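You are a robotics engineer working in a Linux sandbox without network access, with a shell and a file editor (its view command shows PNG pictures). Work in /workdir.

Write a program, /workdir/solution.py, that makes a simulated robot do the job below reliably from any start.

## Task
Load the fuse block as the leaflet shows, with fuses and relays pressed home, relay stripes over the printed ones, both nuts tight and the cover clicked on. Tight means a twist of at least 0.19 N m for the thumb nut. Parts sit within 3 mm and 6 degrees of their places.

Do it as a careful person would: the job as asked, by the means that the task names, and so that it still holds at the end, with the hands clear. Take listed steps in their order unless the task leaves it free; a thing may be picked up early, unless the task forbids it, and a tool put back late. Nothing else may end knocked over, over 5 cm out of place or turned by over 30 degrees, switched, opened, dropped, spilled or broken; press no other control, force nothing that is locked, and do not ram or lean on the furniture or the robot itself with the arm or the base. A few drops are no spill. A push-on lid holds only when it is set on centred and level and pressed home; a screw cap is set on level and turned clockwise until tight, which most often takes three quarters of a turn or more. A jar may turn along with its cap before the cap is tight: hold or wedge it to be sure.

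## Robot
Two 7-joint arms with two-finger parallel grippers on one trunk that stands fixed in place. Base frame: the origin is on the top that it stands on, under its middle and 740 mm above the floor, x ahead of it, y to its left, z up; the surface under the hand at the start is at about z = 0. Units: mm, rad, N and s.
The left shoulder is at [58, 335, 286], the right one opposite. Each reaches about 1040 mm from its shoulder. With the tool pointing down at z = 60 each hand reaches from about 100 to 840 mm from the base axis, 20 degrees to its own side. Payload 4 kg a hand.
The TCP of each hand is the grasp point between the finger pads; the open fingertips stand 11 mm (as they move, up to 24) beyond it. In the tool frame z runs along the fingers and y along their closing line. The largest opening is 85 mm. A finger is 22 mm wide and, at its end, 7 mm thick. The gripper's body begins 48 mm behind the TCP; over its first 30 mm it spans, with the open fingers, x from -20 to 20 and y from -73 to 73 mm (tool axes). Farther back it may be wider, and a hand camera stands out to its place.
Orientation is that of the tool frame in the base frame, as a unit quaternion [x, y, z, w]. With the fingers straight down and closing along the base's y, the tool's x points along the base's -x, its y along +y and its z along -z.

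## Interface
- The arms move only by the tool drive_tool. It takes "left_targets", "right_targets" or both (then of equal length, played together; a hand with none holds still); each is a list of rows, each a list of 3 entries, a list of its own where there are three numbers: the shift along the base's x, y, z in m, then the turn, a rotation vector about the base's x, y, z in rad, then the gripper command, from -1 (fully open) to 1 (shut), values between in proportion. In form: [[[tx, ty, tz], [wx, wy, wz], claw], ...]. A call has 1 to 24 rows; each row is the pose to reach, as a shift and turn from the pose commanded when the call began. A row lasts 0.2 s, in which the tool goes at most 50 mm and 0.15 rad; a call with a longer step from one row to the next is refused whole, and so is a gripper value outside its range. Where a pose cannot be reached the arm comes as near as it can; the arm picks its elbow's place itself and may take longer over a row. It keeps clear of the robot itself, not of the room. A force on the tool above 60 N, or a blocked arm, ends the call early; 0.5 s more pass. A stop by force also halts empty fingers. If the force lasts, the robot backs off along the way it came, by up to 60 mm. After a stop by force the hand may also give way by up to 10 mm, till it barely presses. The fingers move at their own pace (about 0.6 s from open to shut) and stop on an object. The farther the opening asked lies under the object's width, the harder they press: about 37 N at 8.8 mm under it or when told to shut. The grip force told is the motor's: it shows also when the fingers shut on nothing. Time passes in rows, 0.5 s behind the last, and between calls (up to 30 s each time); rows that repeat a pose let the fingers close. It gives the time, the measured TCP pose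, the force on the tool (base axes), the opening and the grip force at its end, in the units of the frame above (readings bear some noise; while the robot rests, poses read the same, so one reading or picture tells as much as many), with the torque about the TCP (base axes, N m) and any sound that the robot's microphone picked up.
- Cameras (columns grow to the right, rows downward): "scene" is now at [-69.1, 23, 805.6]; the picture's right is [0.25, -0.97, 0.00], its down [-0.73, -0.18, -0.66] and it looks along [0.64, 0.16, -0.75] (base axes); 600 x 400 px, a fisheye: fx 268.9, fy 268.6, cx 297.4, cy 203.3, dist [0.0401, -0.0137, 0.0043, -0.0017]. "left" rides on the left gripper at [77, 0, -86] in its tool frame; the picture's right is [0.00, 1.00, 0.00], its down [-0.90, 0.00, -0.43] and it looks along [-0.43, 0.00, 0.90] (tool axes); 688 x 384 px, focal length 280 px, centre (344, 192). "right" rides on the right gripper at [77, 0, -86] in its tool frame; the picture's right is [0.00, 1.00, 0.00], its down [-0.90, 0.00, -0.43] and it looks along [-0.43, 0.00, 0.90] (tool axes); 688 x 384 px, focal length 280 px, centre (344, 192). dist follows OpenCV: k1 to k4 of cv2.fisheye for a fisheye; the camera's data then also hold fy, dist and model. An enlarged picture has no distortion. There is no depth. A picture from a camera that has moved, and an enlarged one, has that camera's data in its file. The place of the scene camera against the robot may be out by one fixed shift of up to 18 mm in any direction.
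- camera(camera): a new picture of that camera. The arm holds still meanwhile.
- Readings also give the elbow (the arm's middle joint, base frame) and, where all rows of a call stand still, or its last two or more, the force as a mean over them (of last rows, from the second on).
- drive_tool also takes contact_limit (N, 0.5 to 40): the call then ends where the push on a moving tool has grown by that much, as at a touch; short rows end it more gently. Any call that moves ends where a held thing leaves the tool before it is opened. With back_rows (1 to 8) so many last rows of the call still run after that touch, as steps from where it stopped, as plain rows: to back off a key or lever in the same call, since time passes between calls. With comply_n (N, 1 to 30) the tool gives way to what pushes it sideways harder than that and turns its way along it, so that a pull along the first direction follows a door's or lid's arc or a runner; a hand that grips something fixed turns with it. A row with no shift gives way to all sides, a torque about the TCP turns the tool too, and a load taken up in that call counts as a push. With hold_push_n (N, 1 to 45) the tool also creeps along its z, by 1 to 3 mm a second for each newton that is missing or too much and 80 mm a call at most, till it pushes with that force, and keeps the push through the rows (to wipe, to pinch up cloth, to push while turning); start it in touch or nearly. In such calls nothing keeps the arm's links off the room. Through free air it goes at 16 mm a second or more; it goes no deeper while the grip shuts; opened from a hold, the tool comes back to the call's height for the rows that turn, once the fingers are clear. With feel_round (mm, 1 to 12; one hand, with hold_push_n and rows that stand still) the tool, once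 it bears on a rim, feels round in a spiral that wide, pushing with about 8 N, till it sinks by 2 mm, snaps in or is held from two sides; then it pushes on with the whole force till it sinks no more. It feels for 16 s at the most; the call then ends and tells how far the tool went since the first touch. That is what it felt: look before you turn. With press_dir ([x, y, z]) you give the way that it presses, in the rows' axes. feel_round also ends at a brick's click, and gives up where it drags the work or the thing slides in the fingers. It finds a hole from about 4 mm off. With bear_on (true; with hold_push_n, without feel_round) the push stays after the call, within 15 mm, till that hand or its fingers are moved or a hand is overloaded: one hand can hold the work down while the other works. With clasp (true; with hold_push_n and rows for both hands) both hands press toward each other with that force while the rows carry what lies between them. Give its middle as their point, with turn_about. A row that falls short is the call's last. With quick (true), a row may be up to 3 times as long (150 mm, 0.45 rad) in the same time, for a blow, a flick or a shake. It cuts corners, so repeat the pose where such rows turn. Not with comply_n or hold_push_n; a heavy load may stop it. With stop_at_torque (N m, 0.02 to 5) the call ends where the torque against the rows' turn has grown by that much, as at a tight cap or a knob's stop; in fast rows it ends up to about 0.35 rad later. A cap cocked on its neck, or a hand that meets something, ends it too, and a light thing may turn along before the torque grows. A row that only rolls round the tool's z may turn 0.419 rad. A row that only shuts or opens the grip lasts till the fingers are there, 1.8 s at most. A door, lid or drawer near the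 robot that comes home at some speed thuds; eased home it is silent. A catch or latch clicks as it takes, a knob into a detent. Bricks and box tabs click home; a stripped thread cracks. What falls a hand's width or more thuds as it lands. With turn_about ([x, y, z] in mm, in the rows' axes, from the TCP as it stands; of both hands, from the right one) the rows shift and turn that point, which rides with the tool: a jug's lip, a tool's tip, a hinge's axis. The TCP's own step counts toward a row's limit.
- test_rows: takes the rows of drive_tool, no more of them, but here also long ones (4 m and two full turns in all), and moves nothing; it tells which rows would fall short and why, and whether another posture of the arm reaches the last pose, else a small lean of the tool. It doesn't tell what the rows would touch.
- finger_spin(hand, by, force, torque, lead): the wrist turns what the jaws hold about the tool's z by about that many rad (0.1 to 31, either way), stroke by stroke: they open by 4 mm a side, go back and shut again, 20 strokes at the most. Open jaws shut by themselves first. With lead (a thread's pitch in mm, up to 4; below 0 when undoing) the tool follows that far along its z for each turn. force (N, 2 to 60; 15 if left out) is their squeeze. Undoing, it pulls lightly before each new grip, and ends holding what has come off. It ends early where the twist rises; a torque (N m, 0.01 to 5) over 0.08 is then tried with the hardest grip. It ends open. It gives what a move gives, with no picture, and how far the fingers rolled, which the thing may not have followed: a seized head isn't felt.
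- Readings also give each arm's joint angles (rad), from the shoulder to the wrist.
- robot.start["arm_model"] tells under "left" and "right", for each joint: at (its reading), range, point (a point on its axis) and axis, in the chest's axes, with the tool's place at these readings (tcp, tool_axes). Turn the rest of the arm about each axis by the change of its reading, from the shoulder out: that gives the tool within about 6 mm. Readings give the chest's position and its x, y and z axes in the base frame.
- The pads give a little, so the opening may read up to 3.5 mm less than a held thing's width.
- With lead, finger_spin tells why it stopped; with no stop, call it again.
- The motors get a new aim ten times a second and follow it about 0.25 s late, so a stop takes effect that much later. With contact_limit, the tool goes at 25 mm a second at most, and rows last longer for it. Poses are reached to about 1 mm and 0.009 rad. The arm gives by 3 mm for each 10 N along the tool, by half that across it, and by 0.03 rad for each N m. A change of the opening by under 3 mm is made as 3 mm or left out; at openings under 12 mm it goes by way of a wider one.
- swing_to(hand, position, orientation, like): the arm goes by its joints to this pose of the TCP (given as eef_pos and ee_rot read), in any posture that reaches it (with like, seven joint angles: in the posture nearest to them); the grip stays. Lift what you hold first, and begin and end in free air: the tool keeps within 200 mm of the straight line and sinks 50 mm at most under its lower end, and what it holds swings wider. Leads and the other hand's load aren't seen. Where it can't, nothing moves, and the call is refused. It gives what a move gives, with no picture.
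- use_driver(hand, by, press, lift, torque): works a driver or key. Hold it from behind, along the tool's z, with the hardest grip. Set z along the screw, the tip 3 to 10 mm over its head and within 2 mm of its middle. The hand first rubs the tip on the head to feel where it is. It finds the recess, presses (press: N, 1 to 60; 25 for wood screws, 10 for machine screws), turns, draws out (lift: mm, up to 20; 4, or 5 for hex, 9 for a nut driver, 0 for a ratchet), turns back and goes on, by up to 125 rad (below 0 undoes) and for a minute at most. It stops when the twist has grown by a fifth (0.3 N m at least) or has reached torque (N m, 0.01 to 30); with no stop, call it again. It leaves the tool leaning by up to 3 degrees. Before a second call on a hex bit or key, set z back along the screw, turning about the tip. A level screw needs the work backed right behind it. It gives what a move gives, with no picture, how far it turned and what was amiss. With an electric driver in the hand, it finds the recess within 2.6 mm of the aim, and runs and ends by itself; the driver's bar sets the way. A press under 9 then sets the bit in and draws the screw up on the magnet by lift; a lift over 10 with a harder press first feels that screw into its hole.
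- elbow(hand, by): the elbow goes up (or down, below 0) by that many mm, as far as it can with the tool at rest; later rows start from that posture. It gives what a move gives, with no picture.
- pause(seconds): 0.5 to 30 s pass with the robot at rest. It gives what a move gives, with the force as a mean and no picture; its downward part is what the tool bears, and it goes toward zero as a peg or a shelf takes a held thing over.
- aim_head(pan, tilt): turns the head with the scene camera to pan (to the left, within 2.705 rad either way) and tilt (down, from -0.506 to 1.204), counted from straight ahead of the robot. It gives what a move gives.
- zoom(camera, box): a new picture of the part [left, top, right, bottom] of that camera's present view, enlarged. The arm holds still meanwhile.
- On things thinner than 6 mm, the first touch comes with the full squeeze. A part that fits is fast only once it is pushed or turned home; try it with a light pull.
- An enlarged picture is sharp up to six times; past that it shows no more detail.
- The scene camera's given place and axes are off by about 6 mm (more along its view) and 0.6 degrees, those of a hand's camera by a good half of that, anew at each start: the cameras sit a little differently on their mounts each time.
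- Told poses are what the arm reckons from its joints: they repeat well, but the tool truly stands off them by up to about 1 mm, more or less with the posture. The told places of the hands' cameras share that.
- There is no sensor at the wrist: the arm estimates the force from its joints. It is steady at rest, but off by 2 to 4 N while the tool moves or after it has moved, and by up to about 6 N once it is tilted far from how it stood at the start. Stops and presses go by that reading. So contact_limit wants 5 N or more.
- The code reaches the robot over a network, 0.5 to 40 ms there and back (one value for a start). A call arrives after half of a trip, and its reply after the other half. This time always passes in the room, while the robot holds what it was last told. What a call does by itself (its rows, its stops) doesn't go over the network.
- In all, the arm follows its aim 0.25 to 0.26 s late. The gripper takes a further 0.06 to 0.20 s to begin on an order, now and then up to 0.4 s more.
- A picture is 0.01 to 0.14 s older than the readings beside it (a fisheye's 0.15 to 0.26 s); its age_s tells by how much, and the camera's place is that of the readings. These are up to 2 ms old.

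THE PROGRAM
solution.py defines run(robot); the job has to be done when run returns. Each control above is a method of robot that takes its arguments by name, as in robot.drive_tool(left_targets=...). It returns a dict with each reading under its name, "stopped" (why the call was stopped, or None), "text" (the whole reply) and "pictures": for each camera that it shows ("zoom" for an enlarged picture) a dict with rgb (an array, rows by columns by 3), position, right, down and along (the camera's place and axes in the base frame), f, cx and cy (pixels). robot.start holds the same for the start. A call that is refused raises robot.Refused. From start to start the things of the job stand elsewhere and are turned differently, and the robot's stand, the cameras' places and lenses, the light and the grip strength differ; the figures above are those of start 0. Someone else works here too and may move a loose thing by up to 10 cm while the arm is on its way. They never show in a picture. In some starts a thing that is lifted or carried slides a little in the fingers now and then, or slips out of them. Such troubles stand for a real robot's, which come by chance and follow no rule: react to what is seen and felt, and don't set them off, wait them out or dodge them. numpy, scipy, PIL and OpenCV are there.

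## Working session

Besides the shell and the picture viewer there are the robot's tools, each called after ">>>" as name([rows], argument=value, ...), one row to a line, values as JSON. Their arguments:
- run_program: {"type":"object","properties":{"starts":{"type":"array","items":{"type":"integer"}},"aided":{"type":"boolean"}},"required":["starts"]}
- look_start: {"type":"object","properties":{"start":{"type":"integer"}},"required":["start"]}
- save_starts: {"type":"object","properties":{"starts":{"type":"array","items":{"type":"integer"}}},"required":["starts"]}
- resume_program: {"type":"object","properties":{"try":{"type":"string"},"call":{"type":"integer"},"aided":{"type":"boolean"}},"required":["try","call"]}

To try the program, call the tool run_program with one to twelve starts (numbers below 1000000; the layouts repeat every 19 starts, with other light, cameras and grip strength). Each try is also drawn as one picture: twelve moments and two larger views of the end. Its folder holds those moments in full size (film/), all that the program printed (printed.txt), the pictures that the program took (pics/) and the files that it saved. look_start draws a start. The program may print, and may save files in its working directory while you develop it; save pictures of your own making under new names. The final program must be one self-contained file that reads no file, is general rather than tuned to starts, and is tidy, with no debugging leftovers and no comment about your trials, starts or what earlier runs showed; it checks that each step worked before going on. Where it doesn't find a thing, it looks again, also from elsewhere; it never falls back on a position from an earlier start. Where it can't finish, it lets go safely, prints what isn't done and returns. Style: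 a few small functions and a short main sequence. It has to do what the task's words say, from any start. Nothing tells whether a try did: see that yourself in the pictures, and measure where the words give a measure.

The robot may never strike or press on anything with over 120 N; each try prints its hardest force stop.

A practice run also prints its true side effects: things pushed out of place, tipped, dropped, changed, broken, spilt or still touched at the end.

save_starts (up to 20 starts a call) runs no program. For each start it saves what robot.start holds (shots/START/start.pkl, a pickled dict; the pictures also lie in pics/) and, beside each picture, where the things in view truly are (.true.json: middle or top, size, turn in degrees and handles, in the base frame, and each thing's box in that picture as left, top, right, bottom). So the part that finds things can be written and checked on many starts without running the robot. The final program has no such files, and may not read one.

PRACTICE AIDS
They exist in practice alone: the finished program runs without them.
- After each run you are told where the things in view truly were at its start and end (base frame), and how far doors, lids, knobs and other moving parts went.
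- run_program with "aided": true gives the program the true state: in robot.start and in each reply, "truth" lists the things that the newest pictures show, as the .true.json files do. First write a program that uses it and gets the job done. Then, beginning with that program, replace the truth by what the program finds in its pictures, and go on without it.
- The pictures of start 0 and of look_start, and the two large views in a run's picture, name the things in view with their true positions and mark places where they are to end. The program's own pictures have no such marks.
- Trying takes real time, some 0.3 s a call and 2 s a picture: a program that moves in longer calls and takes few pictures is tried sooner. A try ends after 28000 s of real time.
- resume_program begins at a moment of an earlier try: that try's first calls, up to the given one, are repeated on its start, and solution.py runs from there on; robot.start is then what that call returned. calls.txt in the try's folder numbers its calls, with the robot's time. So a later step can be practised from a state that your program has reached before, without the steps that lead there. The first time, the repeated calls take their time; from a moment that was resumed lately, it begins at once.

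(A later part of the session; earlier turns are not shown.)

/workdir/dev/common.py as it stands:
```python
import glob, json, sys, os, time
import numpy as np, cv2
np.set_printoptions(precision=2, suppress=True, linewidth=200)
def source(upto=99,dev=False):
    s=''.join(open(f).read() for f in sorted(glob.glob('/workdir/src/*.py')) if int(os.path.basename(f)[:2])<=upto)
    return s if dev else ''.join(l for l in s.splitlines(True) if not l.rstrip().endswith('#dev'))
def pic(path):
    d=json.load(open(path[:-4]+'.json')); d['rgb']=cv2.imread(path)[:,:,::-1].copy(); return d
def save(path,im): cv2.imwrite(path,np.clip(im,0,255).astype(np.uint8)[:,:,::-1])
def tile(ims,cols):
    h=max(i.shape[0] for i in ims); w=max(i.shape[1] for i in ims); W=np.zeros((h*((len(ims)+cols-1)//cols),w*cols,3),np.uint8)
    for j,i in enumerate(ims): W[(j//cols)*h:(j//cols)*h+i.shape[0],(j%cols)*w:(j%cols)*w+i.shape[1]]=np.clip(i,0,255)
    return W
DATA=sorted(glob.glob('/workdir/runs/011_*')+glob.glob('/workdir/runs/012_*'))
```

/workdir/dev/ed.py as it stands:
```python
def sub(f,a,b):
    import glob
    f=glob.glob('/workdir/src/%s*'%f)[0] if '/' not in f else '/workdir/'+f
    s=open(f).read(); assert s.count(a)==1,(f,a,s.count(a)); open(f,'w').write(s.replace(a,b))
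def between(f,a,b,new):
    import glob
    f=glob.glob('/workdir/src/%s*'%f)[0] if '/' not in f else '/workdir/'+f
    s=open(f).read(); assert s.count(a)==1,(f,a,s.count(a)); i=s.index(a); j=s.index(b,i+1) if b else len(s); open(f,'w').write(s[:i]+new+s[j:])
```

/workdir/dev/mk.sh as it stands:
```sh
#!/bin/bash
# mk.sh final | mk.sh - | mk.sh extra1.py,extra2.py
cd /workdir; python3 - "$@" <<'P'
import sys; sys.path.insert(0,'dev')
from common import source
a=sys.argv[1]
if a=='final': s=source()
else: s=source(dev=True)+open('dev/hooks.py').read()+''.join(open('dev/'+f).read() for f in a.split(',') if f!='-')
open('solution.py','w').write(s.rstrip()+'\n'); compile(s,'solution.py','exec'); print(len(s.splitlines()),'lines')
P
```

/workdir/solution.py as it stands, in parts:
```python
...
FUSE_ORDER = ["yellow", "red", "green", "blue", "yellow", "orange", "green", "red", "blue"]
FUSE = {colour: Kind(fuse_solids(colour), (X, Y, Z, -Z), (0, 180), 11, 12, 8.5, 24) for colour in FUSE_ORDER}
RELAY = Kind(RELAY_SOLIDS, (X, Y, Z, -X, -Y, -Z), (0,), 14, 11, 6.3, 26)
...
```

```bash
cd /workdir && python3 dev/gates.py | cut -c1-140
```

```text
relay 97 68 touch [ 2.9  3.6  6.1 11.6 39.1] after [ 0.5  1.8  3.7  7.5 39.1]
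   81 h0.0 p0.0,-12.0
   80 h0.0 p0.0,5.7
   63 h0.3 t6.3,6.3 t6.1,3.7 p1.0,-0.5
   92 h-0.1 t7.6,6.4 t9.1,8.1 f-1.1,-0.5,4.3
   102 h-0.0 t7.5,6.8 t11.5,10.7 f-7.3,-0.9,8.7
   77 h-0.1 t6.5,6.9 t9.8,8.8 f0.6,-1.2,5.8 p1.0,5.0
   83 h-0.0 t7.2,7.2 t11.1,4.3 p1.0,-0.2
   48 h0.1 t8.0,8.0 t6.0,3.8 p1.0,-3.0
   61 h0.1 t8.2,8.2 t6.1,5.3 p1.0,0.1
   60 h0.2 t8.2,8.2 t10.8,4.2 p1.0,0.1
   70 h-0.0 t8.2,8.2 t8.0,4.1 p1.0,0.4
   82 h-0.0 t8.2,8.2 t7.7,4.3 p1.0,-0.2
   76 h-0.0 t8.3,8.3 t7.8,4.2 p1.0,-0.1
   86 h-4.0 t8.7,8.5 t7.8,3.5 p1.0,-0.2
   61 h-0.6 t8.6,8.5 t5.5,3.6 p1.0,0.7
   70 h-7.0 t8.7,8.6 t6.6,3.4 p1.0,-0.3
   68 h-0.3 t8.4,8.6 t4.6,3.8 p1.0,-0.6
   54 h-0.5 t8.9,8.7 t8.4,4.6 p1.0,-0.6
   89 h-0.0 t8.7,8.7 t5.7,3.9 p1.0,-0.5
   95 h0.0 t8.7,8.7 t7.5,3.4 p1.0,-0.3
   83 h-0.0 t8.7,8.7 t7.8,4.0 p1.0,-0.4
   48 h-0.6 t8.8,8.8 t5.6,3.9 p1.0,-1.6
   73 h-0.8 t8.8,8.8 t6.0,4.6 p1.0,-0.0
   71 h-0.7 t8.8,8.8 t7.6,3.4 p1.0,-0.5
   49 h-0.5 t9.2,8.9 t11.3,11.2 f0.5,-0.5,4.4 p1.0,-1.7
   73 h-0.2 t9.0,9.0 t6.2,5.6 p1.0,0.4
   78 h-0.0 t9.1,9.1 t7.8,3.6 p1.0,-0.3
   88 h0.0 t9.1,9.1 t5.7,4.2 p1.0,-0.4
   72 h-0.7 t9.1,9.1 t5.9,3.7 p1.0,-0.6
   79 h-0.0 t9.1,9.2 t11.1,11.1 f0.2,0.8,3.5 p1.0,-0.3
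   71 h-0.0 t9.2,9.2 t6.7,4.4 p1.0,-0.5
   63 h-0.7 t9.4,9.4 t6.6,3.9 p1.0,-0.1
   89 h-0.0 t9.4,9.4 t6.1,3.3 p1.0,0.0
   91 h-3.4 t9.5,9.5 t11.1,11.1 f-5.5,9.1,6.2 p0.0,-0.4 p1.0,1.4
   96 h-0.0 t9.5,9.5 t6.6,3.6 p1.0,0.1
   59 h-0.6 t9.5,9.5 t6.6,2.7 p1.0,-1.3
   55 h-0.6 t9.5,9.5 t10.7,4.0 p1.0,-1.2
   82 h-0.0 t9.6,9.6 t6.3,4.8 p1.0,0.1
   104 h-0.0 t9.5,9.6 t5.2,3.8 p1.0,0.1
   99 h-0.0 t9.7,9.7 t7.3,3.9 p1.0,-0.4
   101 h-0.0 t10.5,9.7 t5.6,3.9 p1.0,0.5
   106 h-0.0 t9.7,9.7 t4.9,3.7 p1.0,0.1
   62 h-0.6 t9.7,9.7 t10.3,4.9 p1.0,-0.0
   80 h-0.0 t10.1,9.8 t8.0,4.3 p1.0,-0.2
   104 h-0.0 t9.9,9.9 t11.1,11.1 f1.0,1.3,4.1 p1.0,-0.0
   68 h-7.8 t9.9,9.9 t11.1,11.1 f0.8,1.1,4.0 p1.0,-0.0
   71 h-0.8 t10.4,9.9 t6.2,3.8 p1.0,1.1
   77 h-0.0 t9.9,9.9 t6.0,3.3 p1.0,-0.6
   97 h-0.0 t9.9,9.9 t6.6,3.3 p1.0,-0.2
   54 h-0.8 t10.0,10.0 t5.6,3.0 p1.0,-0.3
   100 h-0.0 t10.1,10.1 t7.5,3.8 p1.0,-0.4
   91 h-0.0 t10.4,10.1 t6.6,4.5 p1.0,0.3
   86 h-0.0 t10.3,10.3 t10.8,11.2 f-0.5,-0.7,4.0 p1.0,-0.4
   97 h-0.0 t10.5,10.3 t7.4,4.5 p1.0,-0.2
   88 h-0.0 t10.3,10.3 t5.7,4.4 p1.0,0.3
   93 h-0.0 t10.2,10.3 t10.9,10.9 f0.9,0.2,3.6 p1.0,-0.5
   87 h-0.0 t10.4,10.4 t7.8,3.7 p1.0,-0.7
   98 h-0.0 t10.6,10.4 t8.7,3.6 p1.0,-0.3
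   90 h-0.0 t10.7,10.4 t7.5,4.3 p1.0,-0.0
   59 h-1.1 t10.4,10.4 t7.8,4.2 p1.0,-0.1
   96 h-0.0 t10.8,10.8 t6.0,2.7 p1.0,-0.0
   82 h-0.0 t11.0,11.0 t6.5,3.6 p1.0,-0.4
   98 h-0.1 t11.5,11.2 t6.4,5.0 p1.0,2.0
   99 h-0.1 t11.6,11.5 t10.9,10.9 f-0.0,-0.7,3.9 p1.0,-0.5
   85 h-0.0 t12.1,12.1 t6.5,3.6 p1.0,0.2
   81 h0.5 t13.1,12.9 t11.0,10.6 f-1.8,0.6,3.0 p1.0,-0.9
   102 h-0.0 t13.1,13.2 t11.1,11.0 f-3.2,-2.2,5.3 p1.0,-3.3
   94 h-0.0 t17.9,16.0 t11.0,10.6 f-0.1,0.2,6.5
fuse 440 30 touch [ 2.2  4.2  6.7 10.  14.9] after [0.9 2.2 4.2 6.4 7.7]
   86 h0.0 t5.7,1.9 p0.0,1.1
   54 h-7.2 t4.2,3.7 p0.0,10.0
   63 h-6.7 t7.6,7.5 p0.0,2.0
   79 h-0.0 t10.4,8.8 t13.1,11.7 f-1.4,0.5,8.8 t10.8,9.6 t12.7,11.5 f-1.0,-0.3,9.2 t22.1,18.1 t11.9,11.9 f-0.6,3.3,4.2 p1.0,-2.3
   60 h-0.3 t9.5,9.2 t7.6,5.9 p1.0,1.9
   49 h-0.1 t9.3,9.3 t7.1,5.4 p1.0,-1.8
   102 h-0.0 t10.5,9.4 t11.4,10.4 f-1.2,-0.9,7.9 p1.0,5.6
   72 h-0.3 t10.3,10.2 t5.4,4.4 p1.0,-0.5
   76 h0.0 t10.5,10.4 t12.7,12.2 f0.5,-1.8,4.4 p1.0,-0.8
   79 h-2.3 t11.5,11.5 t8.5,4.1 p1.0,-1.2
   107 h0.0 t11.8,11.8 t8.8,3.7 p1.0,-1.4
   64 h-0.3 t12.3,12.2 t6.7,3.5 p1.0,-0.3
   77 h-1.0 t12.5,12.3 t7.8,3.9 p1.0,-1.6
   98 h0.0 t14.1,14.0 t7.2,4.2 p1.0,-1.0
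   99 h-0.0 t14.2,14.2 t6.8,3.7 p1.0,-1.0
   76 h-0.0 t14.3,14.2 t7.8,3.7 p1.0,-0.7
   107 h-0.0 t14.2,14.2 t8.0,3.9 p1.0,-0.8
   96 h-0.0 t14.6,14.5 t8.3,3.3 p1.0,-0.9
   54 h-0.5 t14.6,14.6 t6.2,6.5 p1.0,4.8
   75 h-0.0 t15.3,15.2 t8.1,4.2 p1.0,-0.8
   87 h-0.0 t15.8,15.8 t9.2,3.4 p1.0,-1.5
   102 h-0.0 t16.1,16.1 t6.4,3.7 p1.0,-0.9
   49 h-0.6 t16.3,16.3 t5.9,3.6 p1.0,4.0
   107 h2.7 t16.4,16.4 t6.3,4.9 p1.0,-0.5
   83 h-0.0 t16.5,16.5 t6.3,4.8 p1.0,-0.7
   80 h-0.0 t16.6,16.6 t6.8,4.3 p1.0,0.1
   64 h-0.3 t16.9,16.6 t6.5,4.1 p1.0,0.2
   78 h-0.0 t16.9,16.9 t7.1,3.9 p1.0,-0.7
   94 h-0.0 t17.4,17.3 t6.3,3.8 p1.0,-0.8
   84 h-0.0 t17.5,17.4 t8.4,3.3 p1.0,-0.9
cover 40 6 touch [0.3 0.7 1.6 2.5 3.6] after [0.3 0.7 1.6 2.5 2.7]
   73 h-0.7 t4.2,4.3 t7.0,6.6 f-3.8,7.3,3.0 p1.0,1.9
   68 h-0.2 t6.4,4.4 t6.8,6.6 f0.8,5.0,5.6 t4.2,4.2 t7.1,6.7 f0.1,2.7,6.0 t13.6,13.2 t6.6,6.7 f0.1,0.7,6.0 t7.7,7.7 t8.2,1.1 p1.0,-3.5
   83 h-0.1 t7.1,4.5 p0.0,4.4
   48 h-0.3 t5.6,5.2 t6.9,6.3 f-0.1,4.5,2.3 p1.0,0.7
   109 h-4.6 t7.8,7.8 t2.3,1.5 p1.0,-0.4
   62 h-2.9 t8.7,8.6 t7.6,7.2 f1.0,-1.2,-2.3 p1.0,-3.6
```

```bash
cd /workdir && PYTHONPATH=dev python3 - <<'P'
from ed import *
sub('25','(0, 180), 11, 12, 8.5, 24)','(0, 180), 11, 12, 9, 24)')
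P
dev/mk.sh final && grep -n "note\b\|note_\|#dev\|truth\|open(" solution.py; awk 'length>120' solution.py | wc -l; python3 -m pyflakes solution.py 2>&1 | head; cp solution.py /tmp/final_056.py; rm -rf /tmp/src_056; cp -r src /tmp/src_056; diff /tmp/final_055.py solution.py
```

```text
1872 lines
0
python3.13: No module named pyflakes
211,212c211,212
< FUSE = {colour: Kind(fuse_solids(colour), (X, Y, Z, -Z), (0, 180), 11, 12, 8.5, 24) for colour in FUSE_ORDER}
< RELAY = Kind(RELAY_SOLIDS, (X, Y, Z, -X, -Y, -Z), (0,), 14, 11, 6.3, 26)
---
> FUSE = {colour: Kind(fuse_solids(colour), (X, Y, Z, -Z), (0, 180), 11, 12, 9, 24) for colour in FUSE_ORDER}
> RELAY = Kind(RELAY_SOLIDS, (X, Y, Z, -X, -Y, -Z), (0,), 14, 11, 7.4, 26)
1653a1654,1668
> def lifts_block(bench, arm, step, grip):
>     """Draws the held part up a little and tells whether the block came with it. If so, it is set down again."""
>     with suppress(Trouble):
>         sight_seat(bench, arm, step, arm.pose @ inverse(grip.tool))
>     low, block = arm.aim, bench.block
>     arm.line(shift(z=25) @ low, step=4)
>     with suppress(Trouble):
>         sight_seat(bench, arm, step, arm.pose @ inverse(grip.tool))
>         if gap(bench.block @ step.seat, block @ step.seat)[0] < 6:
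>             return False
>     bench.block = block
>     arm.line(low, step=3, contact_limit=15)
>     return True
> 
> 
1676a1692,1693
>         if kind.press and lifts_block(bench, arm, step, grip):
>             return click_home(arm, kind.press)
1733,1745d1749
< 
< 
< def lifts_block(bench, arm, step, grip):
<     """Draws the held part up a little and tells whether the block came with it. If so, it is set down again."""
<     low, block = arm.aim, bench.block
<     arm.line(shift(z=25) @ low, step=4)
<     with suppress(Trouble):
<         sight_seat(bench, arm, step, arm.pose @ inverse(grip.tool))
<         if gap(bench.block @ step.seat, block @ step.seat)[0] < 6:
<             return False
<     bench.block = block
<     arm.line(low, step=3, contact_limit=15)
<     return True
```

>>> run_program(starts=[110,111,112,113,114,115,116,117,118,119,120,121], aided=false)

```text
start 110: the program ran to its end; ended at 3320 s after 1946 calls; force stops 0; side effects: none; picture: runs/056_start110/film.png
truly, at the start (base frame, mm): fuse block middle [198.0, 11.0, 23.0], turned -90.0 degrees; main fuse link middle [528.0, -149.0, 8.0], turned 9.0 degrees; fuse puller middle [295.0, -322.0, 19.0], turned 65.0 degrees; yellow fuse middle [127.0, 195.0, 5.0], turned 53.0 degrees; red fuse middle [310.0, 46.0, 5.0], turned -165.0 degrees; green fuse middle [361.0, 363.0, 5.0], turned 121.0 degrees; blue fuse middle [430.0, 390.0, 5.0], turned 82.0 degrees; yellow fuse middle [336.0, 102.0, 5.0], turned -179.0 degrees; orange fuse middle [463.0, 186.0, 5.0], turned -61.0 degrees; green fuse middle [336.0, -15.0, 5.0], turned 56.0 degrees; red fuse middle [167.0, 273.0, 5.0], turned -41.0 degrees; blue fuse middle [81.0, 81.0, 5.0], turned 63.0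 degrees; relay middle [416.0, -93.0, 14.0], turned 147.0 degrees; relay middle [219.0, -210.0, 14.0], turned 1.0 degrees; relay middle [417.0, -304.0, 14.0], turned 117.0 degrees; thumb nut middle [289.0, -223.0, 7.0], turned 29.0 degrees
truly, at the end (base frame, mm): fuse block middle [195.0, 13.0, 23.0], turned -90.0 degrees; main fuse link middle [226.0, -54.0, 35.0], turned 90.0 degrees; yellow fuse middle [164.0, 105.0, 27.0], turned 90.0 degrees; red fuse middle [165.0, -35.0, 27.0], turned -90.0 degrees; green fuse middle [164.0, 65.0, 27.0], turned -90.0 degrees; blue fuse middle [164.0, 45.0, 27.0], turned -90.0 degrees; yellow fuse middle [164.0, 25.0, 27.0], turned -90.0 degrees; orange fuse middle [164.0, 5.0, 27.0], turned -90.0 degrees; green fuse middle [165.0, -15.0, 27.0], turned -90.0 degrees; red fuse middle [164.0, 85.0, 27.0], turned 90.0 degrees; blue fuse middle [165.0, -55.0, 27.0], turned 90.0 degrees; relay middle [225.0, 19.0, 28.0], turned -89.0 degrees; relay middle [225.0, 61.0, 28.0], turned -90.0 degrees; relay middle [224.0, 103.0, 27.0], turned -90.0 degrees; thumb nut middle [225.0, -29.0, 37.0], turned 177.0 degrees; thumb nut middle [226.0, -79.0, 37.0], turned -50.0 degrees
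green fuse 7: stopped (left hand): the held thing left the tool; the commanded pose is now the measured one
main link: the fingers missed the part
nut 1: stopped in row 4 (left hand): the held thing left the tool; the commanded pose is now the measured one
nut 2: stopped in row 4 (right hand): the held thing left the tool; the commanded pose is now the measured one
The fuse block is loaded.

start 111: the program ran to its end; ended at 3226 s after 1819 calls; force stops 0; side effects: none; picture: runs/056_start111/film.png
truly, at the start (base frame, mm): fuse block middle [345.0, 6.0, 23.0], turned -92.0 degrees; main fuse link middle [395.0, -290.0, 8.0], turned -137.0 degrees; fuse puller middle [148.0, -186.0, 19.0], turned -16.0 degrees; yellow fuse middle [486.0, 166.0, 5.0], turned 105.0 degrees; red fuse middle [136.0, 176.0, 5.0], turned 175.0 degrees; green fuse middle [427.0, 377.0, 5.0], turned 105.0 degrees; blue fuse middle [475.0, 262.0, 5.0], turned 26.0 degrees; yellow fuse middle [197.0, 149.0, 5.0], turned 76.0 degrees; orange fuse middle [254.0, 328.0, 5.0], turned 161.0 degrees; green fuse middle [155.0, 323.0, 5.0], turned 35.0 degrees; red fuse middle [168.0, -29.0, 5.0], turned 139.0 degrees; blue fuse middle [328.0, 350.0, 5.0], turned 88.0 degrees; relay middle [129.0, -86.0, 14.0], turned -178.0 degrees; relay middle [179.0, 84.0, 14.0], turned -102.0 degrees; relay middle [484.0, -167.0, 14.0], turned 127.0 degrees; thumb nut middle [168.0, -92.0, 7.0], turned 29.0 degrees
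truly, at the end (base frame, mm): fuse block middle [344.0, 1.0, 23.0], turned -93.0 degrees; main fuse link middle [369.0, -68.0, 35.0], turned -93.0 degrees; fuse puller middle [307.0, -95.0, 25.0], turned -93.0 degrees; yellow fuse middle [318.0, 95.0, 27.0], turned -93.0 degrees; red fuse middle [317.0, 75.0, 27.0], turned 87.0 degrees; green fuse middle [316.0, 55.0, 27.0], turned -93.0 degrees; blue fuse middle [309.0, -65.0, 27.0], turned -93.0 degrees; yellow fuse middle [313.0, 15.0, 27.0], turned 87.0 degrees; orange fuse middle [313.0, -5.0, 27.0], turned 87.0 degrees; green fuse middle [311.0, -25.0, 27.0], turned 87.0 degrees; red fuse middle [310.0, -45.0, 27.0], turned 87.0 degrees; blue fuse middle [314.0, 35.0, 27.0], turned -93.0 degrees; relay middle [374.0, 5.0, 28.0], turned -93.0 degrees; relay middle [377.0, 47.0, 27.0], turned -93.0 degrees; relay middle [379.0, 89.0, 27.0], turned -93.0 degrees; thumb nut middle [368.0, -93.0, 37.0], turned 171.0 degrees
orange fuse 6: the part has slid too far out of the fingers
nut 2: stopped in row 4 (left hand): the held thing left the tool; the commanded pose is now the measured one
nut 2: the part is not where it should be in the fingers
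nut 2: the part is not where it should be in the fingers
The fuse block is loaded.

start 112: the program ran to its end; ended at 3016 s after 1778 calls; force stops 0; side effects: none; picture: runs/056_start112/film.png
truly, at the start (base frame, mm): fuse block middle [323.0, 141.0, 23.0], turned -91.0 degrees; main fuse link middle [273.0, -163.0, 8.0], turned 82.0 degrees; fuse puller middle [70.0, -65.0, 19.0], turned 58.0 degrees; yellow fuse middle [374.0, 441.0, 5.0], turned -158.0 degrees; red fuse middle [220.0, 64.0, 5.0], turned 59.0 degrees; green fuse middle [568.0, 301.0, 5.0], turned -46.0 degrees; blue fuse middle [243.0, 452.0, 5.0], turned -161.0 degrees; yellow fuse middle [191.0, 341.0, 5.0], turned -92.0 degrees; orange fuse middle [467.0, 283.0, 5.0], turned -76.0 degrees; green fuse middle [130.0, 67.0, 5.0], turned 135.0 degrees; red fuse middle [141.0, 247.0, 5.0], turned 99.0 degrees; blue fuse middle [558.0, 243.0, 5.0], turned -84.0 degrees; relay middle [294.0, -28.0, 14.0], turned -175.0 degrees; relay middle [214.0, 194.0, 14.0], turned 156.0 degrees; relay middle [407.0, -156.0, 14.0], turned 162.0 degrees; thumb nut middle [100.0, 144.0, 7.0], turned 130.0 degrees
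truly, at the end (base frame, mm): fuse block middle [317.0, 146.0, 23.0], turned -92.0 degrees; main fuse link middle [344.0, 78.0, 35.0], turned -93.0 degrees; yellow fuse middle [290.0, 239.0, 27.0], turned -92.0 degrees; red fuse middle [289.0, 219.0, 27.0], turned -92.0 degrees; green fuse middle [288.0, 199.0, 27.0], turned -92.0 degrees; blue fuse middle [284.0, 79.0, 27.0], turned -92.0 degrees; yellow fuse middle [287.0, 159.0, 27.0], turned 88.0 degrees; orange fuse middle [286.0, 139.0, 27.0], turned -92.0 degrees; green fuse middle [285.0, 119.0, 27.0], turned 88.0 degrees; red fuse middle [285.0, 99.0, 27.0], turned 88.0 degrees; blue fuse middle [288.0, 179.0, 27.0], turned -92.0 degrees; relay middle [349.0, 193.0, 28.0], turned -92.0 degrees; relay middle [351.0, 235.0, 27.0], turned -92.0 degrees; relay middle [347.0, 151.0, 27.0], turned -92.0 degrees; thumb nut middle [344.0, 53.0, 37.0], turned 41.0 degrees; thumb nut middle [346.0, 103.0, 37.0], turned -94.0 degrees
The fuse block is loaded.

start 113: the program ran to its end; ended at 3562 s after 2205 calls; force stops 0; side effects: none; picture: runs/056_start113/film.png
truly, at the start (base frame, mm): fuse block middle [295.0, -49.0, 23.0], turned -92.0 degrees; main fuse link middle [146.0, -378.0, 8.0], turned -161.0 degrees; yellow fuse middle [290.0, 310.0, 5.0], turned -169.0 degrees; red fuse middle [94.0, 105.0, 5.0], turned 177.0 degrees; green fuse middle [411.0, 283.0, 5.0], turned -89.0 degrees; blue fuse middle [16.0, 201.0, 5.0], turned -121.0 degrees; yellow fuse middle [406.0, 108.0, 5.0], turned 89.0 degrees; orange fuse middle [154.0, 175.0, 5.0], turned 102.0 degrees; green fuse middle [131.0, -24.0, 5.0], turned 83.0 degrees; red fuse middle [478.0, 231.0, 5.0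], turned -76.0 degrees; blue fuse middle [438.0, 172.0, 5.0], turned -168.0 degrees; relay middle [195.0, 65.0, 14.0], turned -62.0 degrees; relay middle [136.0, -211.0, 14.0], turned 166.0 degrees; relay middle [192.0, -277.0, 14.0], turned 139.0 degrees; thumb nut middle [117.0, -108.0, 7.0], turned 23.0 degrees; thumb nut middle [260.0, -368.0, 7.0], turned 152.0 degrees
truly, at the end (base frame, mm): fuse block middle [293.0, -51.0, 23.0], turned -92.0 degrees; main fuse link middle [320.0, -118.0, 35.0], turned -91.0 degrees; green fuse middle [264.0, 2.0, 27.0], turned -92.0 degrees; yellow fuse middle [265.0, 42.0, 27.0], turned -92.0 degrees; red fuse middle [261.0, -98.0, 27.0], turned -92.0 degrees; blue fuse middle [260.0, -118.0, 28.0], turned -92.0 degrees; relay middle [325.0, 38.0, 27.0], turned -91.0 degrees; relay middle [324.0, -4.0, 28.0], turned -92.0 degrees; relay middle [323.0, -46.0, 27.0], turned -93.0 degrees; thumb nut middle [322.0, -94.0, 37.0], turned -51.0 degrees; thumb nut middle [116.0, -327.0, 12.0], turned -105.0 degrees; fuse cover middle [404.0, -23.0, 15.0], turned -85.0 degrees; corner post middle [293.0, -500.0, 37.0], turned -88.0 degrees; wire fork middle [339.0, -499.0, 37.0], turned -88.0 degrees; wire fork middle [247.0, -502.0, 37.0], turned -88.0 degrees; corner post middle [292.0, -451.0, 37.0], turned -88.0 degrees
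orange fuse 6: stopped (left hand): the held thing left the tool; the commanded pose is now the measured one
orange fuse 6: stopped in row 3 (right hand): the held thing left the tool; the commanded pose is now the measured one
green fuse 7: the fingers missed the part
relay 2: stopped (right hand): the held thing left the tool; the commanded pose is now the measured one
main link: the fingers came down on something
main link: the fingers came down on something
main link: out of reach
main link: stopped in row 4 (right hand): the held thing left the tool; the commanded pose is now the measured one
nut 1: stopped (left hand): the held thing left the tool; the commanded pose is now the measured one
nut 2: the part cannot be taken
nut 2: the part cannot be taken
nut 2: the part cannot be taken
nut 2: the part cannot be taken
nut 2: the part cannot be taken
nut 2: the part cannot be taken
nut 2: the part cannot be taken
nut 2: the part cannot be taken
nut 2: the part cannot be taken
nut 2: the part cannot be taken
nut 2: the part cannot be taken
nut 2: the part cannot be taken
nut 2: the part cannot be taken
nut 2: the part cannot be taken
nut 2: the part cannot be taken
nut 2: the part cannot be taken
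Not done: nut 2, fuse puller, cover

start 114: the program ran to its end; ended at 3047 s after 1715 calls; force stops 0; side effects: none; picture: runs/056_start114/film.png
truly, at the start (base frame, mm): fuse block middle [329.0, 52.0, 23.0], turned 91.0 degrees; main fuse link middle [446.0, -266.0, 8.0], turned 30.0 degrees; yellow fuse middle [222.0, -29.0, 5.0], turned 156.0 degrees; red fuse middle [64.0, 109.0, 5.0], turned 162.0 degrees; green fuse middle [186.0, 418.0, 5.0], turned -39.0 degrees; blue fuse middle [389.0, 447.0, 5.0], turned 63.0 degrees; yellow fuse middle [463.0, 266.0, 5.0], turned -34.0 degrees; orange fuse middle [407.0, 66.0, 5.0], turned 13.0 degrees; green fuse middle [438.0, 171.0, 5.0], turned -6.0 degrees; red fuse middle [163.0, 126.0, 5.0], turned -83.0 degrees; blue fuse middle [126.0, 280.0, 5.0], turned 42.0 degrees; relay middle [289.0, -298.0, 14.0], turned -2.0 degrees; relay middle [480.0, -164.0, 14.0], turned -128.0 degrees; relay middle [199.0, 91.0, 14.0], turned -101.0 degrees; thumb nut middle [149.0, -5.0, 7.0], turned 159.0 degrees; thumb nut middle [189.0, 60.0, 7.0], turned -172.0 degrees
truly, at the end (base frame, mm): fuse block middle [325.0, 60.0, 23.0], turned 95.0 degrees; main fuse link middle [288.0, 123.0, 35.0], turned 96.0 degrees; yellow fuse middle [357.0, 51.0, 27.0], turned 95.0 degrees; red fuse middle [352.0, 110.0, 27.0], turned 95.0 degrees; green fuse middle [353.0, 90.0, 27.0], turned 95.0 degrees; blue fuse middle [359.0, 31.0, 27.0], turned -85.0 degrees; yellow fuse middle [365.0, -29.0, 27.0], turned -85.0 degrees; orange fuse middle [355.0, 71.0, 27.0], turned -85.0 degrees; green fuse middle [361.0, 11.0, 27.0], turned -85.0 degrees; red fuse middle [363.0, -9.0, 27.0], turned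 95.0 degrees; blue fuse middle [350.0, 130.0, 27.0], turned -85.0 degrees; relay middle [296.0, 51.0, 28.0], turned 96.0 degrees; relay middle [304.0, -33.0, 27.0], turned 95.0 degrees; relay middle [300.0, 9.0, 28.0], turned 96.0 degrees; thumb nut middle [286.0, 148.0, 37.0], turned 39.0 degrees; thumb nut middle [291.0, 99.0, 37.0], turned -144.0 degrees
red fuse 2: the fingers came down on something
The fuse block is loaded.

start 115: the program ran to its end; ended at 1991 s after 1203 calls; force stops 0; side effects: none; picture: runs/056_start115/film.png
truly, at the start (base frame, mm): fuse block middle [323.0, -55.0, 23.0], turned -88.0 degrees; main fuse link middle [346.0, -286.0, 8.0], turned -161.0 degrees; fuse puller middle [474.0, -247.0, 19.0], turned 60.0 degrees; yellow fuse middle [254.0, 303.0, 5.0], turned 122.0 degrees; red fuse middle [122.0, 162.0, 5.0], turned 165.0 degrees; green fuse middle [185.0, 1.0, 5.0], turned -8.0 degrees; blue fuse middle [495.0, 240.0, 5.0], turned -37.0 degrees; yellow fuse middle [179.0, 59.0, 5.0], turned -162.0 degrees; orange fuse middle [450.0, 305.0, 5.0], turned 56.0 degrees; green fuse middle [480.0, 178.0, 5.0], turned 104.0 degrees; red fuse middle [106.0, 29.0, 5.0], turned -168.0 degrees; blue fuse middle [326.0, 307.0, 5.0], turned -112.0 degrees; relay middle [265.0, -280.0, 14.0], turned 58.0 degrees; relay middle [171.0, -345.0, 14.0], turned 159.0 degrees; relay middle [342.0, -383.0, 14.0], turned 22.0 degrees; thumb nut middle [491.0, -111.0, 7.0], turned 77.0 degrees
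truly, at the end (base frame, mm): fuse block middle [319.0, -56.0, 23.0], turned -88.0 degrees; main fuse link middle [346.0, -286.0, 8.0], turned -161.0 degrees; fuse puller middle [474.0, -247.0, 19.0], turned 60.0 degrees; red fuse middle [322.0, 597.0, 13.0], turned -86.0 degrees; blue fuse middle [288.0, -25.0, 27.0], turned -88.0 degrees; orange fuse middle [289.0, -65.0, 27.0], turned -88.0 degrees; green fuse middle [290.0, -85.0, 27.0], turned -88.0 degrees; blue fuse middle [291.0, -125.0, 27.0], turned 92.0 degrees; relay middle [265.0, -280.0, 14.0], turned 58.0 degrees; relay middle [171.0, -345.0, 14.0], turned 159.0 degrees; relay middle [342.0, -383.0, 14.0], turned 22.0 degrees; thumb nut middle [491.0, -111.0, 7.0], turned 77.0 degrees; thumb nut middle [196.0, -76.0, 7.0], turned 22.0 degrees; fuse cover middle [480.0, 44.0, 15.0], turned -93.0 degrees; corner post middle [337.0, -499.0, 37.0], turned -90.0 degrees; wire fork middle [291.0, -499.0, 37.0], turned -90.0 degrees
yellow fuse 1: stopped (left hand): the held thing left the tool; the commanded pose is now the measured one
red fuse 2: stopped in row 1 (right hand): the held thing left the tool; the commanded pose is now the measured one
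yellow fuse 5: stopped (right hand): the held thing left the tool; the commanded pose is now the measured one
red fuse 8: the part is not in sight
red fuse 8: the part is no longer there
red fuse 8: the fingers came down on something
red fuse 8: the fingers came down on something
red fuse 8: the fingers missed the part
red fuse 8: the fingers missed the part
red fuse 8: the fingers missed the part
red fuse 8: the fingers missed the part
red fuse 8: the fingers missed the part
red fuse 8: the fingers missed the part
red fuse 8: the fingers missed the part
red fuse 8: the part is no longer there
red fuse 8: the fingers missed the part
red fuse 8: the fingers missed the part
red fuse 8: the fingers missed the part
red fuse 8: the fingers missed the part
Not done: red fuse 8, relay 1, relay 2, relay 3, main link, nut 1, nut 2, fuse puller, cover

start 116: the program ran to its end; ended at 3049 s after 1776 calls; force stops 0; side effects: none; picture: runs/056_start116/film.png
truly, at the start (base frame, mm): fuse block middle [330.0, 20.0, 23.0], turned -90.0 degrees; main fuse link middle [237.0, -264.0, 8.0], turned -160.0 degrees; fuse puller middle [324.0, -331.0, 19.0], turned 20.0 degrees; yellow fuse middle [169.0, 50.0, 5.0], turned -1.0 degrees; red fuse middle [498.0, 287.0, 5.0], turned -118.0 degrees; green fuse middle [392.0, 364.0, 5.0], turned -81.0 degrees; blue fuse middle [166.0, 296.0, 5.0], turned -172.0 degrees; yellow fuse middle [415.0, 66.0, 5.0], turned -1.0 degrees; orange fuse middle [232.0, 54.0, 5.0], turned -83.0 degrees; green fuse middle [94.0, 65.0, 5.0], turned 109.0 degrees; red fuse middle [216.0, -43.0, 5.0], turned 39.0 degrees; blue fuse middle [126.0, 229.0, 5.0], turned 36.0 degrees; relay middle [145.0, -48.0, 14.0],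 turned -42.0 degrees; relay middle [193.0, -200.0, 14.0], turned -87.0 degrees; relay middle [123.0, -258.0, 19.0], turned -82.0 degrees; thumb nut middle [127.0, -229.0, 7.0], turned 1.0 degrees
truly, at the end (base frame, mm): fuse block middle [327.0, 19.0, 23.0], turned -90.0 degrees; main fuse link middle [356.0, -47.0, 35.0], turned 90.0 degrees; yellow fuse middle [296.0, 111.0, 27.0], turned -90.0 degrees; red fuse middle [296.0, 91.0, 27.0], turned -90.0 degrees; green fuse middle [296.0, 71.0, 27.0], turned -90.0 degrees; blue fuse middle [296.0, -49.0, 27.0], turned 90.0 degrees; yellow fuse middle [296.0, 31.0, 27.0], turned -90.0 degrees; orange fuse middle [296.0, 11.0, 27.0], turned -90.0 degrees; green fuse middle [296.0, -9.0, 27.0], turned -90.0 degrees; red fuse middle [296.0, -29.0, 27.0], turned 90.0 degrees; blue fuse middle [296.0, 51.0, 27.0], turned 90.0 degrees; relay middle [357.0, 67.0, 28.0], turned -90.0 degrees; relay middle [357.0, 109.0, 27.0], turned -90.0 degrees; relay middle [357.0, 25.0, 28.0], turned -90.0 degrees; thumb nut middle [357.0, -73.0, 37.0], turned -49.0 degrees; thumb nut middle [357.0, -23.0, 37.0], turned -50.0 degrees
The fuse block is loaded.

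start 117: the program ran to its end; ended at 3038 s after 1724 calls; force stops 0; side effects: none; picture: runs/056_start117/film.png
truly, at the start (base frame, mm): fuse block middle [250.0, -9.0, 23.0], turned 88.0 degrees; main fuse link middle [270.0, -248.0, 8.0], turned 69.0 degrees; yellow fuse middle [207.0, 237.0, 5.0], turned -105.0 degrees; red fuse middle [147.0, 115.0, 5.0], turned -101.0 degrees; green fuse middle [429.0, 335.0, 5.0], turned -9.0 degrees; blue fuse middle [365.0, -6.0, 5.0], turned 11.0 degrees; yellow fuse middle [300.0, 145.0, 5.0], turned 159.0 degrees; orange fuse middle [491.0, 122.0, 5.0], turned 9.0 degrees; green fuse middle [383.0, 104.0, 5.0], turned -84.0 degrees; red fuse middle [308.0, 366.0, 5.0], turned 92.0 degrees; blue fuse middle [488.0, 190.0, 5.0], turned -155.0 degrees; relay middle [383.0, -346.0, 14.0], turned -96.0 degrees; relay middle [268.0, -344.0, 14.0], turned -85.0 degrees; relay middle [461.0, -211.0, 14.0], turned 159.0 degrees; thumb nut middle [140.0, -224.0, 7.0], turned 99.0 degrees; thumb nut middle [380.0, -240.0, 7.0], turned 31.0 degrees
truly, at the end (base frame, mm): fuse block middle [248.0, -10.0, 23.0], turned 89.0 degrees; main fuse link middle [218.0, 58.0, 35.0], turned 90.0 degrees; yellow fuse middle [279.0, -22.0, 27.0], turned -91.0 degrees; red fuse middle [279.0, 38.0, 27.0], turned -91.0 degrees; green fuse middle [279.0, 18.0, 27.0], turned -91.0 degrees; blue fuse middle [280.0, 58.0, 27.0], turned -91.0 degrees; yellow fuse middle [277.0, -102.0, 27.0], turned -91.0 degrees; orange fuse middle [279.0, -2.0, 27.0], turned 89.0 degrees; green fuse middle [278.0, -62.0, 27.0], turned -91.0 degrees; red fuse middle [278.0, -82.0, 27.0], turned -91.0 degrees; blue fuse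 middle [278.0, -42.0, 27.0], turned -91.0 degrees; relay middle [217.0, -99.0, 27.0], turned 89.0 degrees; relay middle [217.0, -57.0, 27.0], turned 89.0 degrees; relay middle [218.0, -15.0, 28.0], turned 89.0 degrees; thumb nut middle [219.0, 83.0, 37.0], turned -22.0 degrees; thumb nut middle [218.0, 33.0, 37.0], turned 86.0 degrees
yellow fuse 1: the part has slid too far out of the fingers
yellow fuse 1: stopped (right hand): the held thing left the tool; the commanded pose is now the measured one
The fuse block is loaded.

start 118: the program ran to its end; ended at 1382 s after 795 calls; force stops 0; side effects: none; picture: runs/056_start118/film.png
truly, at the start (base frame, mm): fuse block middle [306.0, -58.0, 23.0], turned -88.0 degrees; main fuse link middle [292.0, -355.0, 8.0], turned -54.0 degrees; fuse puller middle [142.0, -139.0, 19.0], turned -48.0 degrees; yellow fuse middle [136.0, 271.0, 5.0], turned 78.0 degrees; red fuse middle [235.0, 237.0, 5.0], turned 47.0 degrees; green fuse middle [139.0, 108.0, 5.0], turned -146.0 degrees; blue fuse middle [58.0, 118.0, 5.0], turned -43.0 degrees; yellow fuse middle [489.0, 264.0, 5.0], turned 87.0 degrees; orange fuse middle [320.0, 265.0, 5.0], turned 63.0 degrees; green fuse middle [201.0, -42.0, 5.0], turned 140.0 degrees; red fuse middle [110.0, -50.0, 5.0], turned 51.0 degrees; blue fuse middle [383.0, 293.0, 5.0], turned 54.0 degrees; relay middle [361.0, -410.0, 14.0], turned -56.0 degrees; relay middle [449.0, -419.0, 14.0], turned 10.0 degrees; relay middle [209.0, -360.0, 14.0], turned -135.0 degrees; thumb nut middle [204.0, -95.0, 7.0], turned 4.0 degrees
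truly, at the end (base frame, mm): fuse block middle [303.0, -56.0, 23.0], turned -89.0 degrees; main fuse link middle [292.0, -355.0, 8.0], turned -54.0 degrees; fuse puller middle [142.0, -139.0, 19.0], turned -48.0 degrees; yellow fuse middle [270.0, 35.0, 27.0], turned -89.0 degrees; orange fuse middle [272.0, -65.0, 27.0], turned -89.0 degrees; red fuse middle [21.0, -65.0, 5.0], turned 132.0 degrees; blue fuse middle [271.0, -25.0, 28.0], turned -89.0 degrees; relay middle [361.0, -410.0, 14.0], turned -56.0 degrees; relay middle [449.0, -419.0, 14.0], turned 10.0 degrees; relay middle [209.0, -360.0, 14.0], turned -135.0 degrees; thumb nut middle [204.0, -95.0, 7.0], turned 4.0 degrees; thumb nut middle [139.0, -186.0, 7.0], turned 21.0 degrees; fuse cover middle [442.0, -51.0, 15.0], turned -95.0 degrees; corner post middle [337.0, -549.0, 37.0], turned -90.0 degrees; wire fork middle [291.0, -549.0, 37.0], turned -90.0 degrees; corner post middle [245.0, -549.0, 37.0], turned -90.0 degrees
red fuse 2: stopped (left hand): the held thing left the tool; the commanded pose is now the measured one
yellow fuse 5: the fingers missed the part
red fuse 8: the part cannot be taken
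red fuse 8: the part cannot be taken
red fuse 8: the part cannot be taken
red fuse 8: the part cannot be taken
red fuse 8: the part cannot be taken
red fuse 8: the part cannot be taken
red fuse 8: the part cannot be taken
red fuse 8: the part cannot be taken
red fuse 8: the part cannot be taken
red fuse 8: the part cannot be taken
red fuse 8: the part cannot be taken
red fuse 8: the part cannot be taken
red fuse 8: the part cannot be taken
red fuse 8: the part cannot be taken
red fuse 8: the part cannot be taken
red fuse 8: the part cannot be taken
Not done: red fuse 8, relay 1, relay 2, relay 3, main link, nut 1, nut 2, fuse puller, cover

start 119: the program ran to its end; ended at 3036 s after 1774 calls; force stops 0; side effects: none; picture: runs/056_start119/film.png
truly, at the start (base frame, mm): fuse block middle [337.0, -53.0, 23.0], turned 90.0 degrees; main fuse link middle [579.0, -315.0, 8.0], turned -27.0 degrees; fuse puller middle [228.0, -353.0, 19.0], turned 0.0 degrees; yellow fuse middle [246.0, 308.0, 5.0], turned 29.0 degrees; red fuse middle [168.0, -9.0, 5.0], turned 62.0 degrees; green fuse middle [230.0, -124.0, 5.0], turned 84.0 degrees; blue fuse middle [314.0, 263.0, 5.0], turned 173.0 degrees; yellow fuse middle [104.0, -84.0, 5.0], turned -42.0 degrees; orange fuse middle [432.0, 251.0, 5.0], turned -105.0 degrees; green fuse middle [439.0, 47.0, 5.0], turned 92.0 degrees; red fuse middle [473.0, 54.0, 5.0], turned 165.0 degrees; blue fuse middle [108.0, 76.0, 5.0], turned -125.0 degrees; relay middle [432.0, -320.0, 14.0], turned -32.0 degrees; relay middle [173.0, -230.0, 14.0], turned 76.0 degrees; relay middle [432.0, -213.0, 14.0], turned -177.0 degrees; thumb nut middle [293.0, -345.0, 7.0], turned -1.0 degrees
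truly, at the end (base frame, mm): fuse block middle [332.0, -48.0, 23.0], turned 92.0 degrees; main fuse link middle [300.0, 18.0, 35.0], turned -88.0 degrees; yellow fuse middle [367.0, -139.0, 27.0], turned 92.0 degrees; red fuse middle [366.0, -119.0, 27.0], turned 92.0 degrees; green fuse middle [365.0, -99.0, 27.0], turned 92.0 degrees; blue fuse middle [361.0, 21.0, 27.0], turned 92.0 degrees; yellow fuse middle [364.0, -59.0, 27.0], turned -88.0 degrees; orange fuse middle [363.0, -39.0, 27.0], turned -88.0 degrees; green fuse middle [363.0, -19.0, 27.0], turned -88.0 degrees; red fuse middle [362.0, 1.0, 27.0], turned -88.0 degrees; blue fuse middle [365.0, -79.0, 27.0], turned -88.0 degrees; relay middle [304.0, -97.0, 28.0], turned 92.0 degrees; relay middle [305.0, -139.0, 27.0], turned 92.0 degrees; relay middle [303.0, -55.0, 28.0], turned 92.0 degrees; thumb nut middle [299.0, 43.0, 37.0], turned 130.0 degrees; thumb nut middle [301.0, -7.0, 37.0], turned 2.0 degrees
The fuse block is loaded.

start 120: the program ran to its end; ended at 2873 s after 1672 calls; force stops 0; side effects: none; picture: runs/056_start120/film.png
truly, at the start (base frame, mm): fuse block middle [339.0, 10.0, 23.0], turned -94.0 degrees; main fuse link middle [391.0, -259.0, 8.0], turned 5.0 degrees; fuse puller middle [465.0, -334.0, 19.0], turned -19.0 degrees; yellow fuse middle [138.0, 8.0, 5.0], turned 84.0 degrees; red fuse middle [361.0, 330.0, 5.0], turned 77.0 degrees; green fuse middle [190.0, 24.0, 5.0], turned -171.0 degrees; blue fuse middle [251.0, 318.0, 5.0], turned 172.0 degrees; yellow fuse middle [489.0, 309.0, 5.0], turned 45.0 degrees; orange fuse middle [123.0, 134.0, 5.0], turned -30.0 degrees; green fuse middle [285.0, 159.0, 5.0], turned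 -37.0 degrees; red fuse middle [474.0, 212.0, 5.0], turned -11.0 degrees; blue fuse middle [206.0, 133.0, 5.0], turned 60.0 degrees; relay middle [226.0, -248.0, 14.0], turned -152.0 degrees; relay middle [160.0, -216.0, 14.0], turned -48.0 degrees; relay middle [265.0, -313.0, 14.0], turned 88.0 degrees; thumb nut middle [487.0, -214.0, 7.0], turned 116.0 degrees
truly, at the end (base frame, mm): fuse block middle [332.0, 6.0, 23.0], turned -96.0 degrees; main fuse link middle [356.0, -64.0, 35.0], turned 84.0 degrees; yellow fuse middle [303.0, 21.0, 27.0], turned -96.0 degrees; red fuse middle [297.0, -39.0, 27.0], turned -96.0 degrees; green fuse middle [307.0, 61.0, 27.0], turned -96.0 degrees; blue fuse middle [294.0, -59.0, 27.0], turned 84.0 degrees; yellow fuse middle [311.0, 100.0, 27.0], turned -96.0 degrees; orange fuse middle [301.0, 1.0, 27.0], turned -96.0 degrees; green fuse middle [299.0, -19.0, 27.0], turned -96.0 degrees; red fuse middle [309.0, 80.0, 27.0], turned -96.0 degrees; blue fuse middle [305.0, 41.0, 27.0], turned 84.0 degrees; relay middle [367.0, 50.0, 28.0], turned -96.0 degrees; relay middle [363.0, 8.0, 27.0], turned -96.0 degrees; relay middle [372.0, 92.0, 27.0], turned -95.0 degrees; thumb nut middle [358.0, -39.0, 37.0], turned 171.0 degrees; thumb nut middle [352.0, -89.0, 37.0], turned -136.0 degrees
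yellow fuse 1: the fingers missed the part
The fuse block is loaded.

start 121: the program ran to its end; ended at 2916 s after 1677 calls; force stops 0; side effects: none; picture: runs/056_start121/film.png
truly, at the start (base frame, mm): fuse block middle [333.0, -46.0, 23.0], turned -91.0 degrees; main fuse link middle [444.0, -365.0, 8.0], turned 98.0 degrees; fuse puller middle [483.0, -215.0, 19.0], turned -6.0 degrees; yellow fuse middle [119.0, 218.0, 5.0], turned 106.0 degrees; red fuse middle [157.0, 20.0, 5.0], turned 49.0 degrees; green fuse middle [163.0, 78.0, 5.0], turned -138.0 degrees; blue fuse middle [188.0, 290.0, 5.0], turned -57.0 degrees; yellow fuse middle [372.0, 340.0, 5.0], turned 83.0 degrees; orange fuse middle [223.0, -28.0, 5.0], turned 9.0 degrees; green fuse middle [442.0, 80.0, 5.0], turned 88.0 degrees; red fuse middle [236.0, 86.0, 5.0], turned 133.0 degrees; blue fuse middle [396.0, 270.0, 5.0], turned 85.0 degrees; relay middle [348.0, -374.0, 14.0], turned 175.0 degrees; relay middle [244.0, -361.0, 14.0], turned 21.0 degrees; relay middle [293.0, -333.0, 14.0], turned -161.0 degrees; thumb nut middle [171.0, -125.0, 7.0], turned -160.0 degrees
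truly, at the end (base frame, mm): fuse block middle [331.0, -50.0, 23.0], turned -94.0 degrees; main fuse link middle [357.0, -118.0, 35.0], turned 87.0 degrees; fuse puller middle [294.0, -145.0, 25.0], turned -94.0 degrees; yellow fuse middle [301.0, -36.0, 27.0], turned 86.0 degrees; red fuse middle [298.0, -96.0, 27.0], turned -94.0 degrees; green fuse middle [299.0, -76.0, 27.0], turned -94.0 degrees; blue fuse middle [303.0, -16.0, 27.0], turned 86.0 degrees; yellow fuse middle [307.0, 44.0, 27.0], turned -94.0 degrees; orange fuse middle [300.0, -56.0, 27.0], turned 86.0 degrees; green fuse middle [304.0, 4.0, 27.0], turned -94.0 degrees; red fuse middle [305.0, 24.0, 27.0], turned -94.0 degrees; blue fuse middle [296.0, -115.0, 27.0], turned -94.0 degrees; relay middle [362.0, -45.0, 29.0], turned -94.0 degrees; relay middle [364.0, -4.0, 28.0], turned -94.0 degrees; relay middle [367.0, 38.0, 27.0], turned -93.0 degrees; thumb nut middle [355.0, -143.0, 37.0], turned 158.0 degrees
The fuse block is loaded.
```

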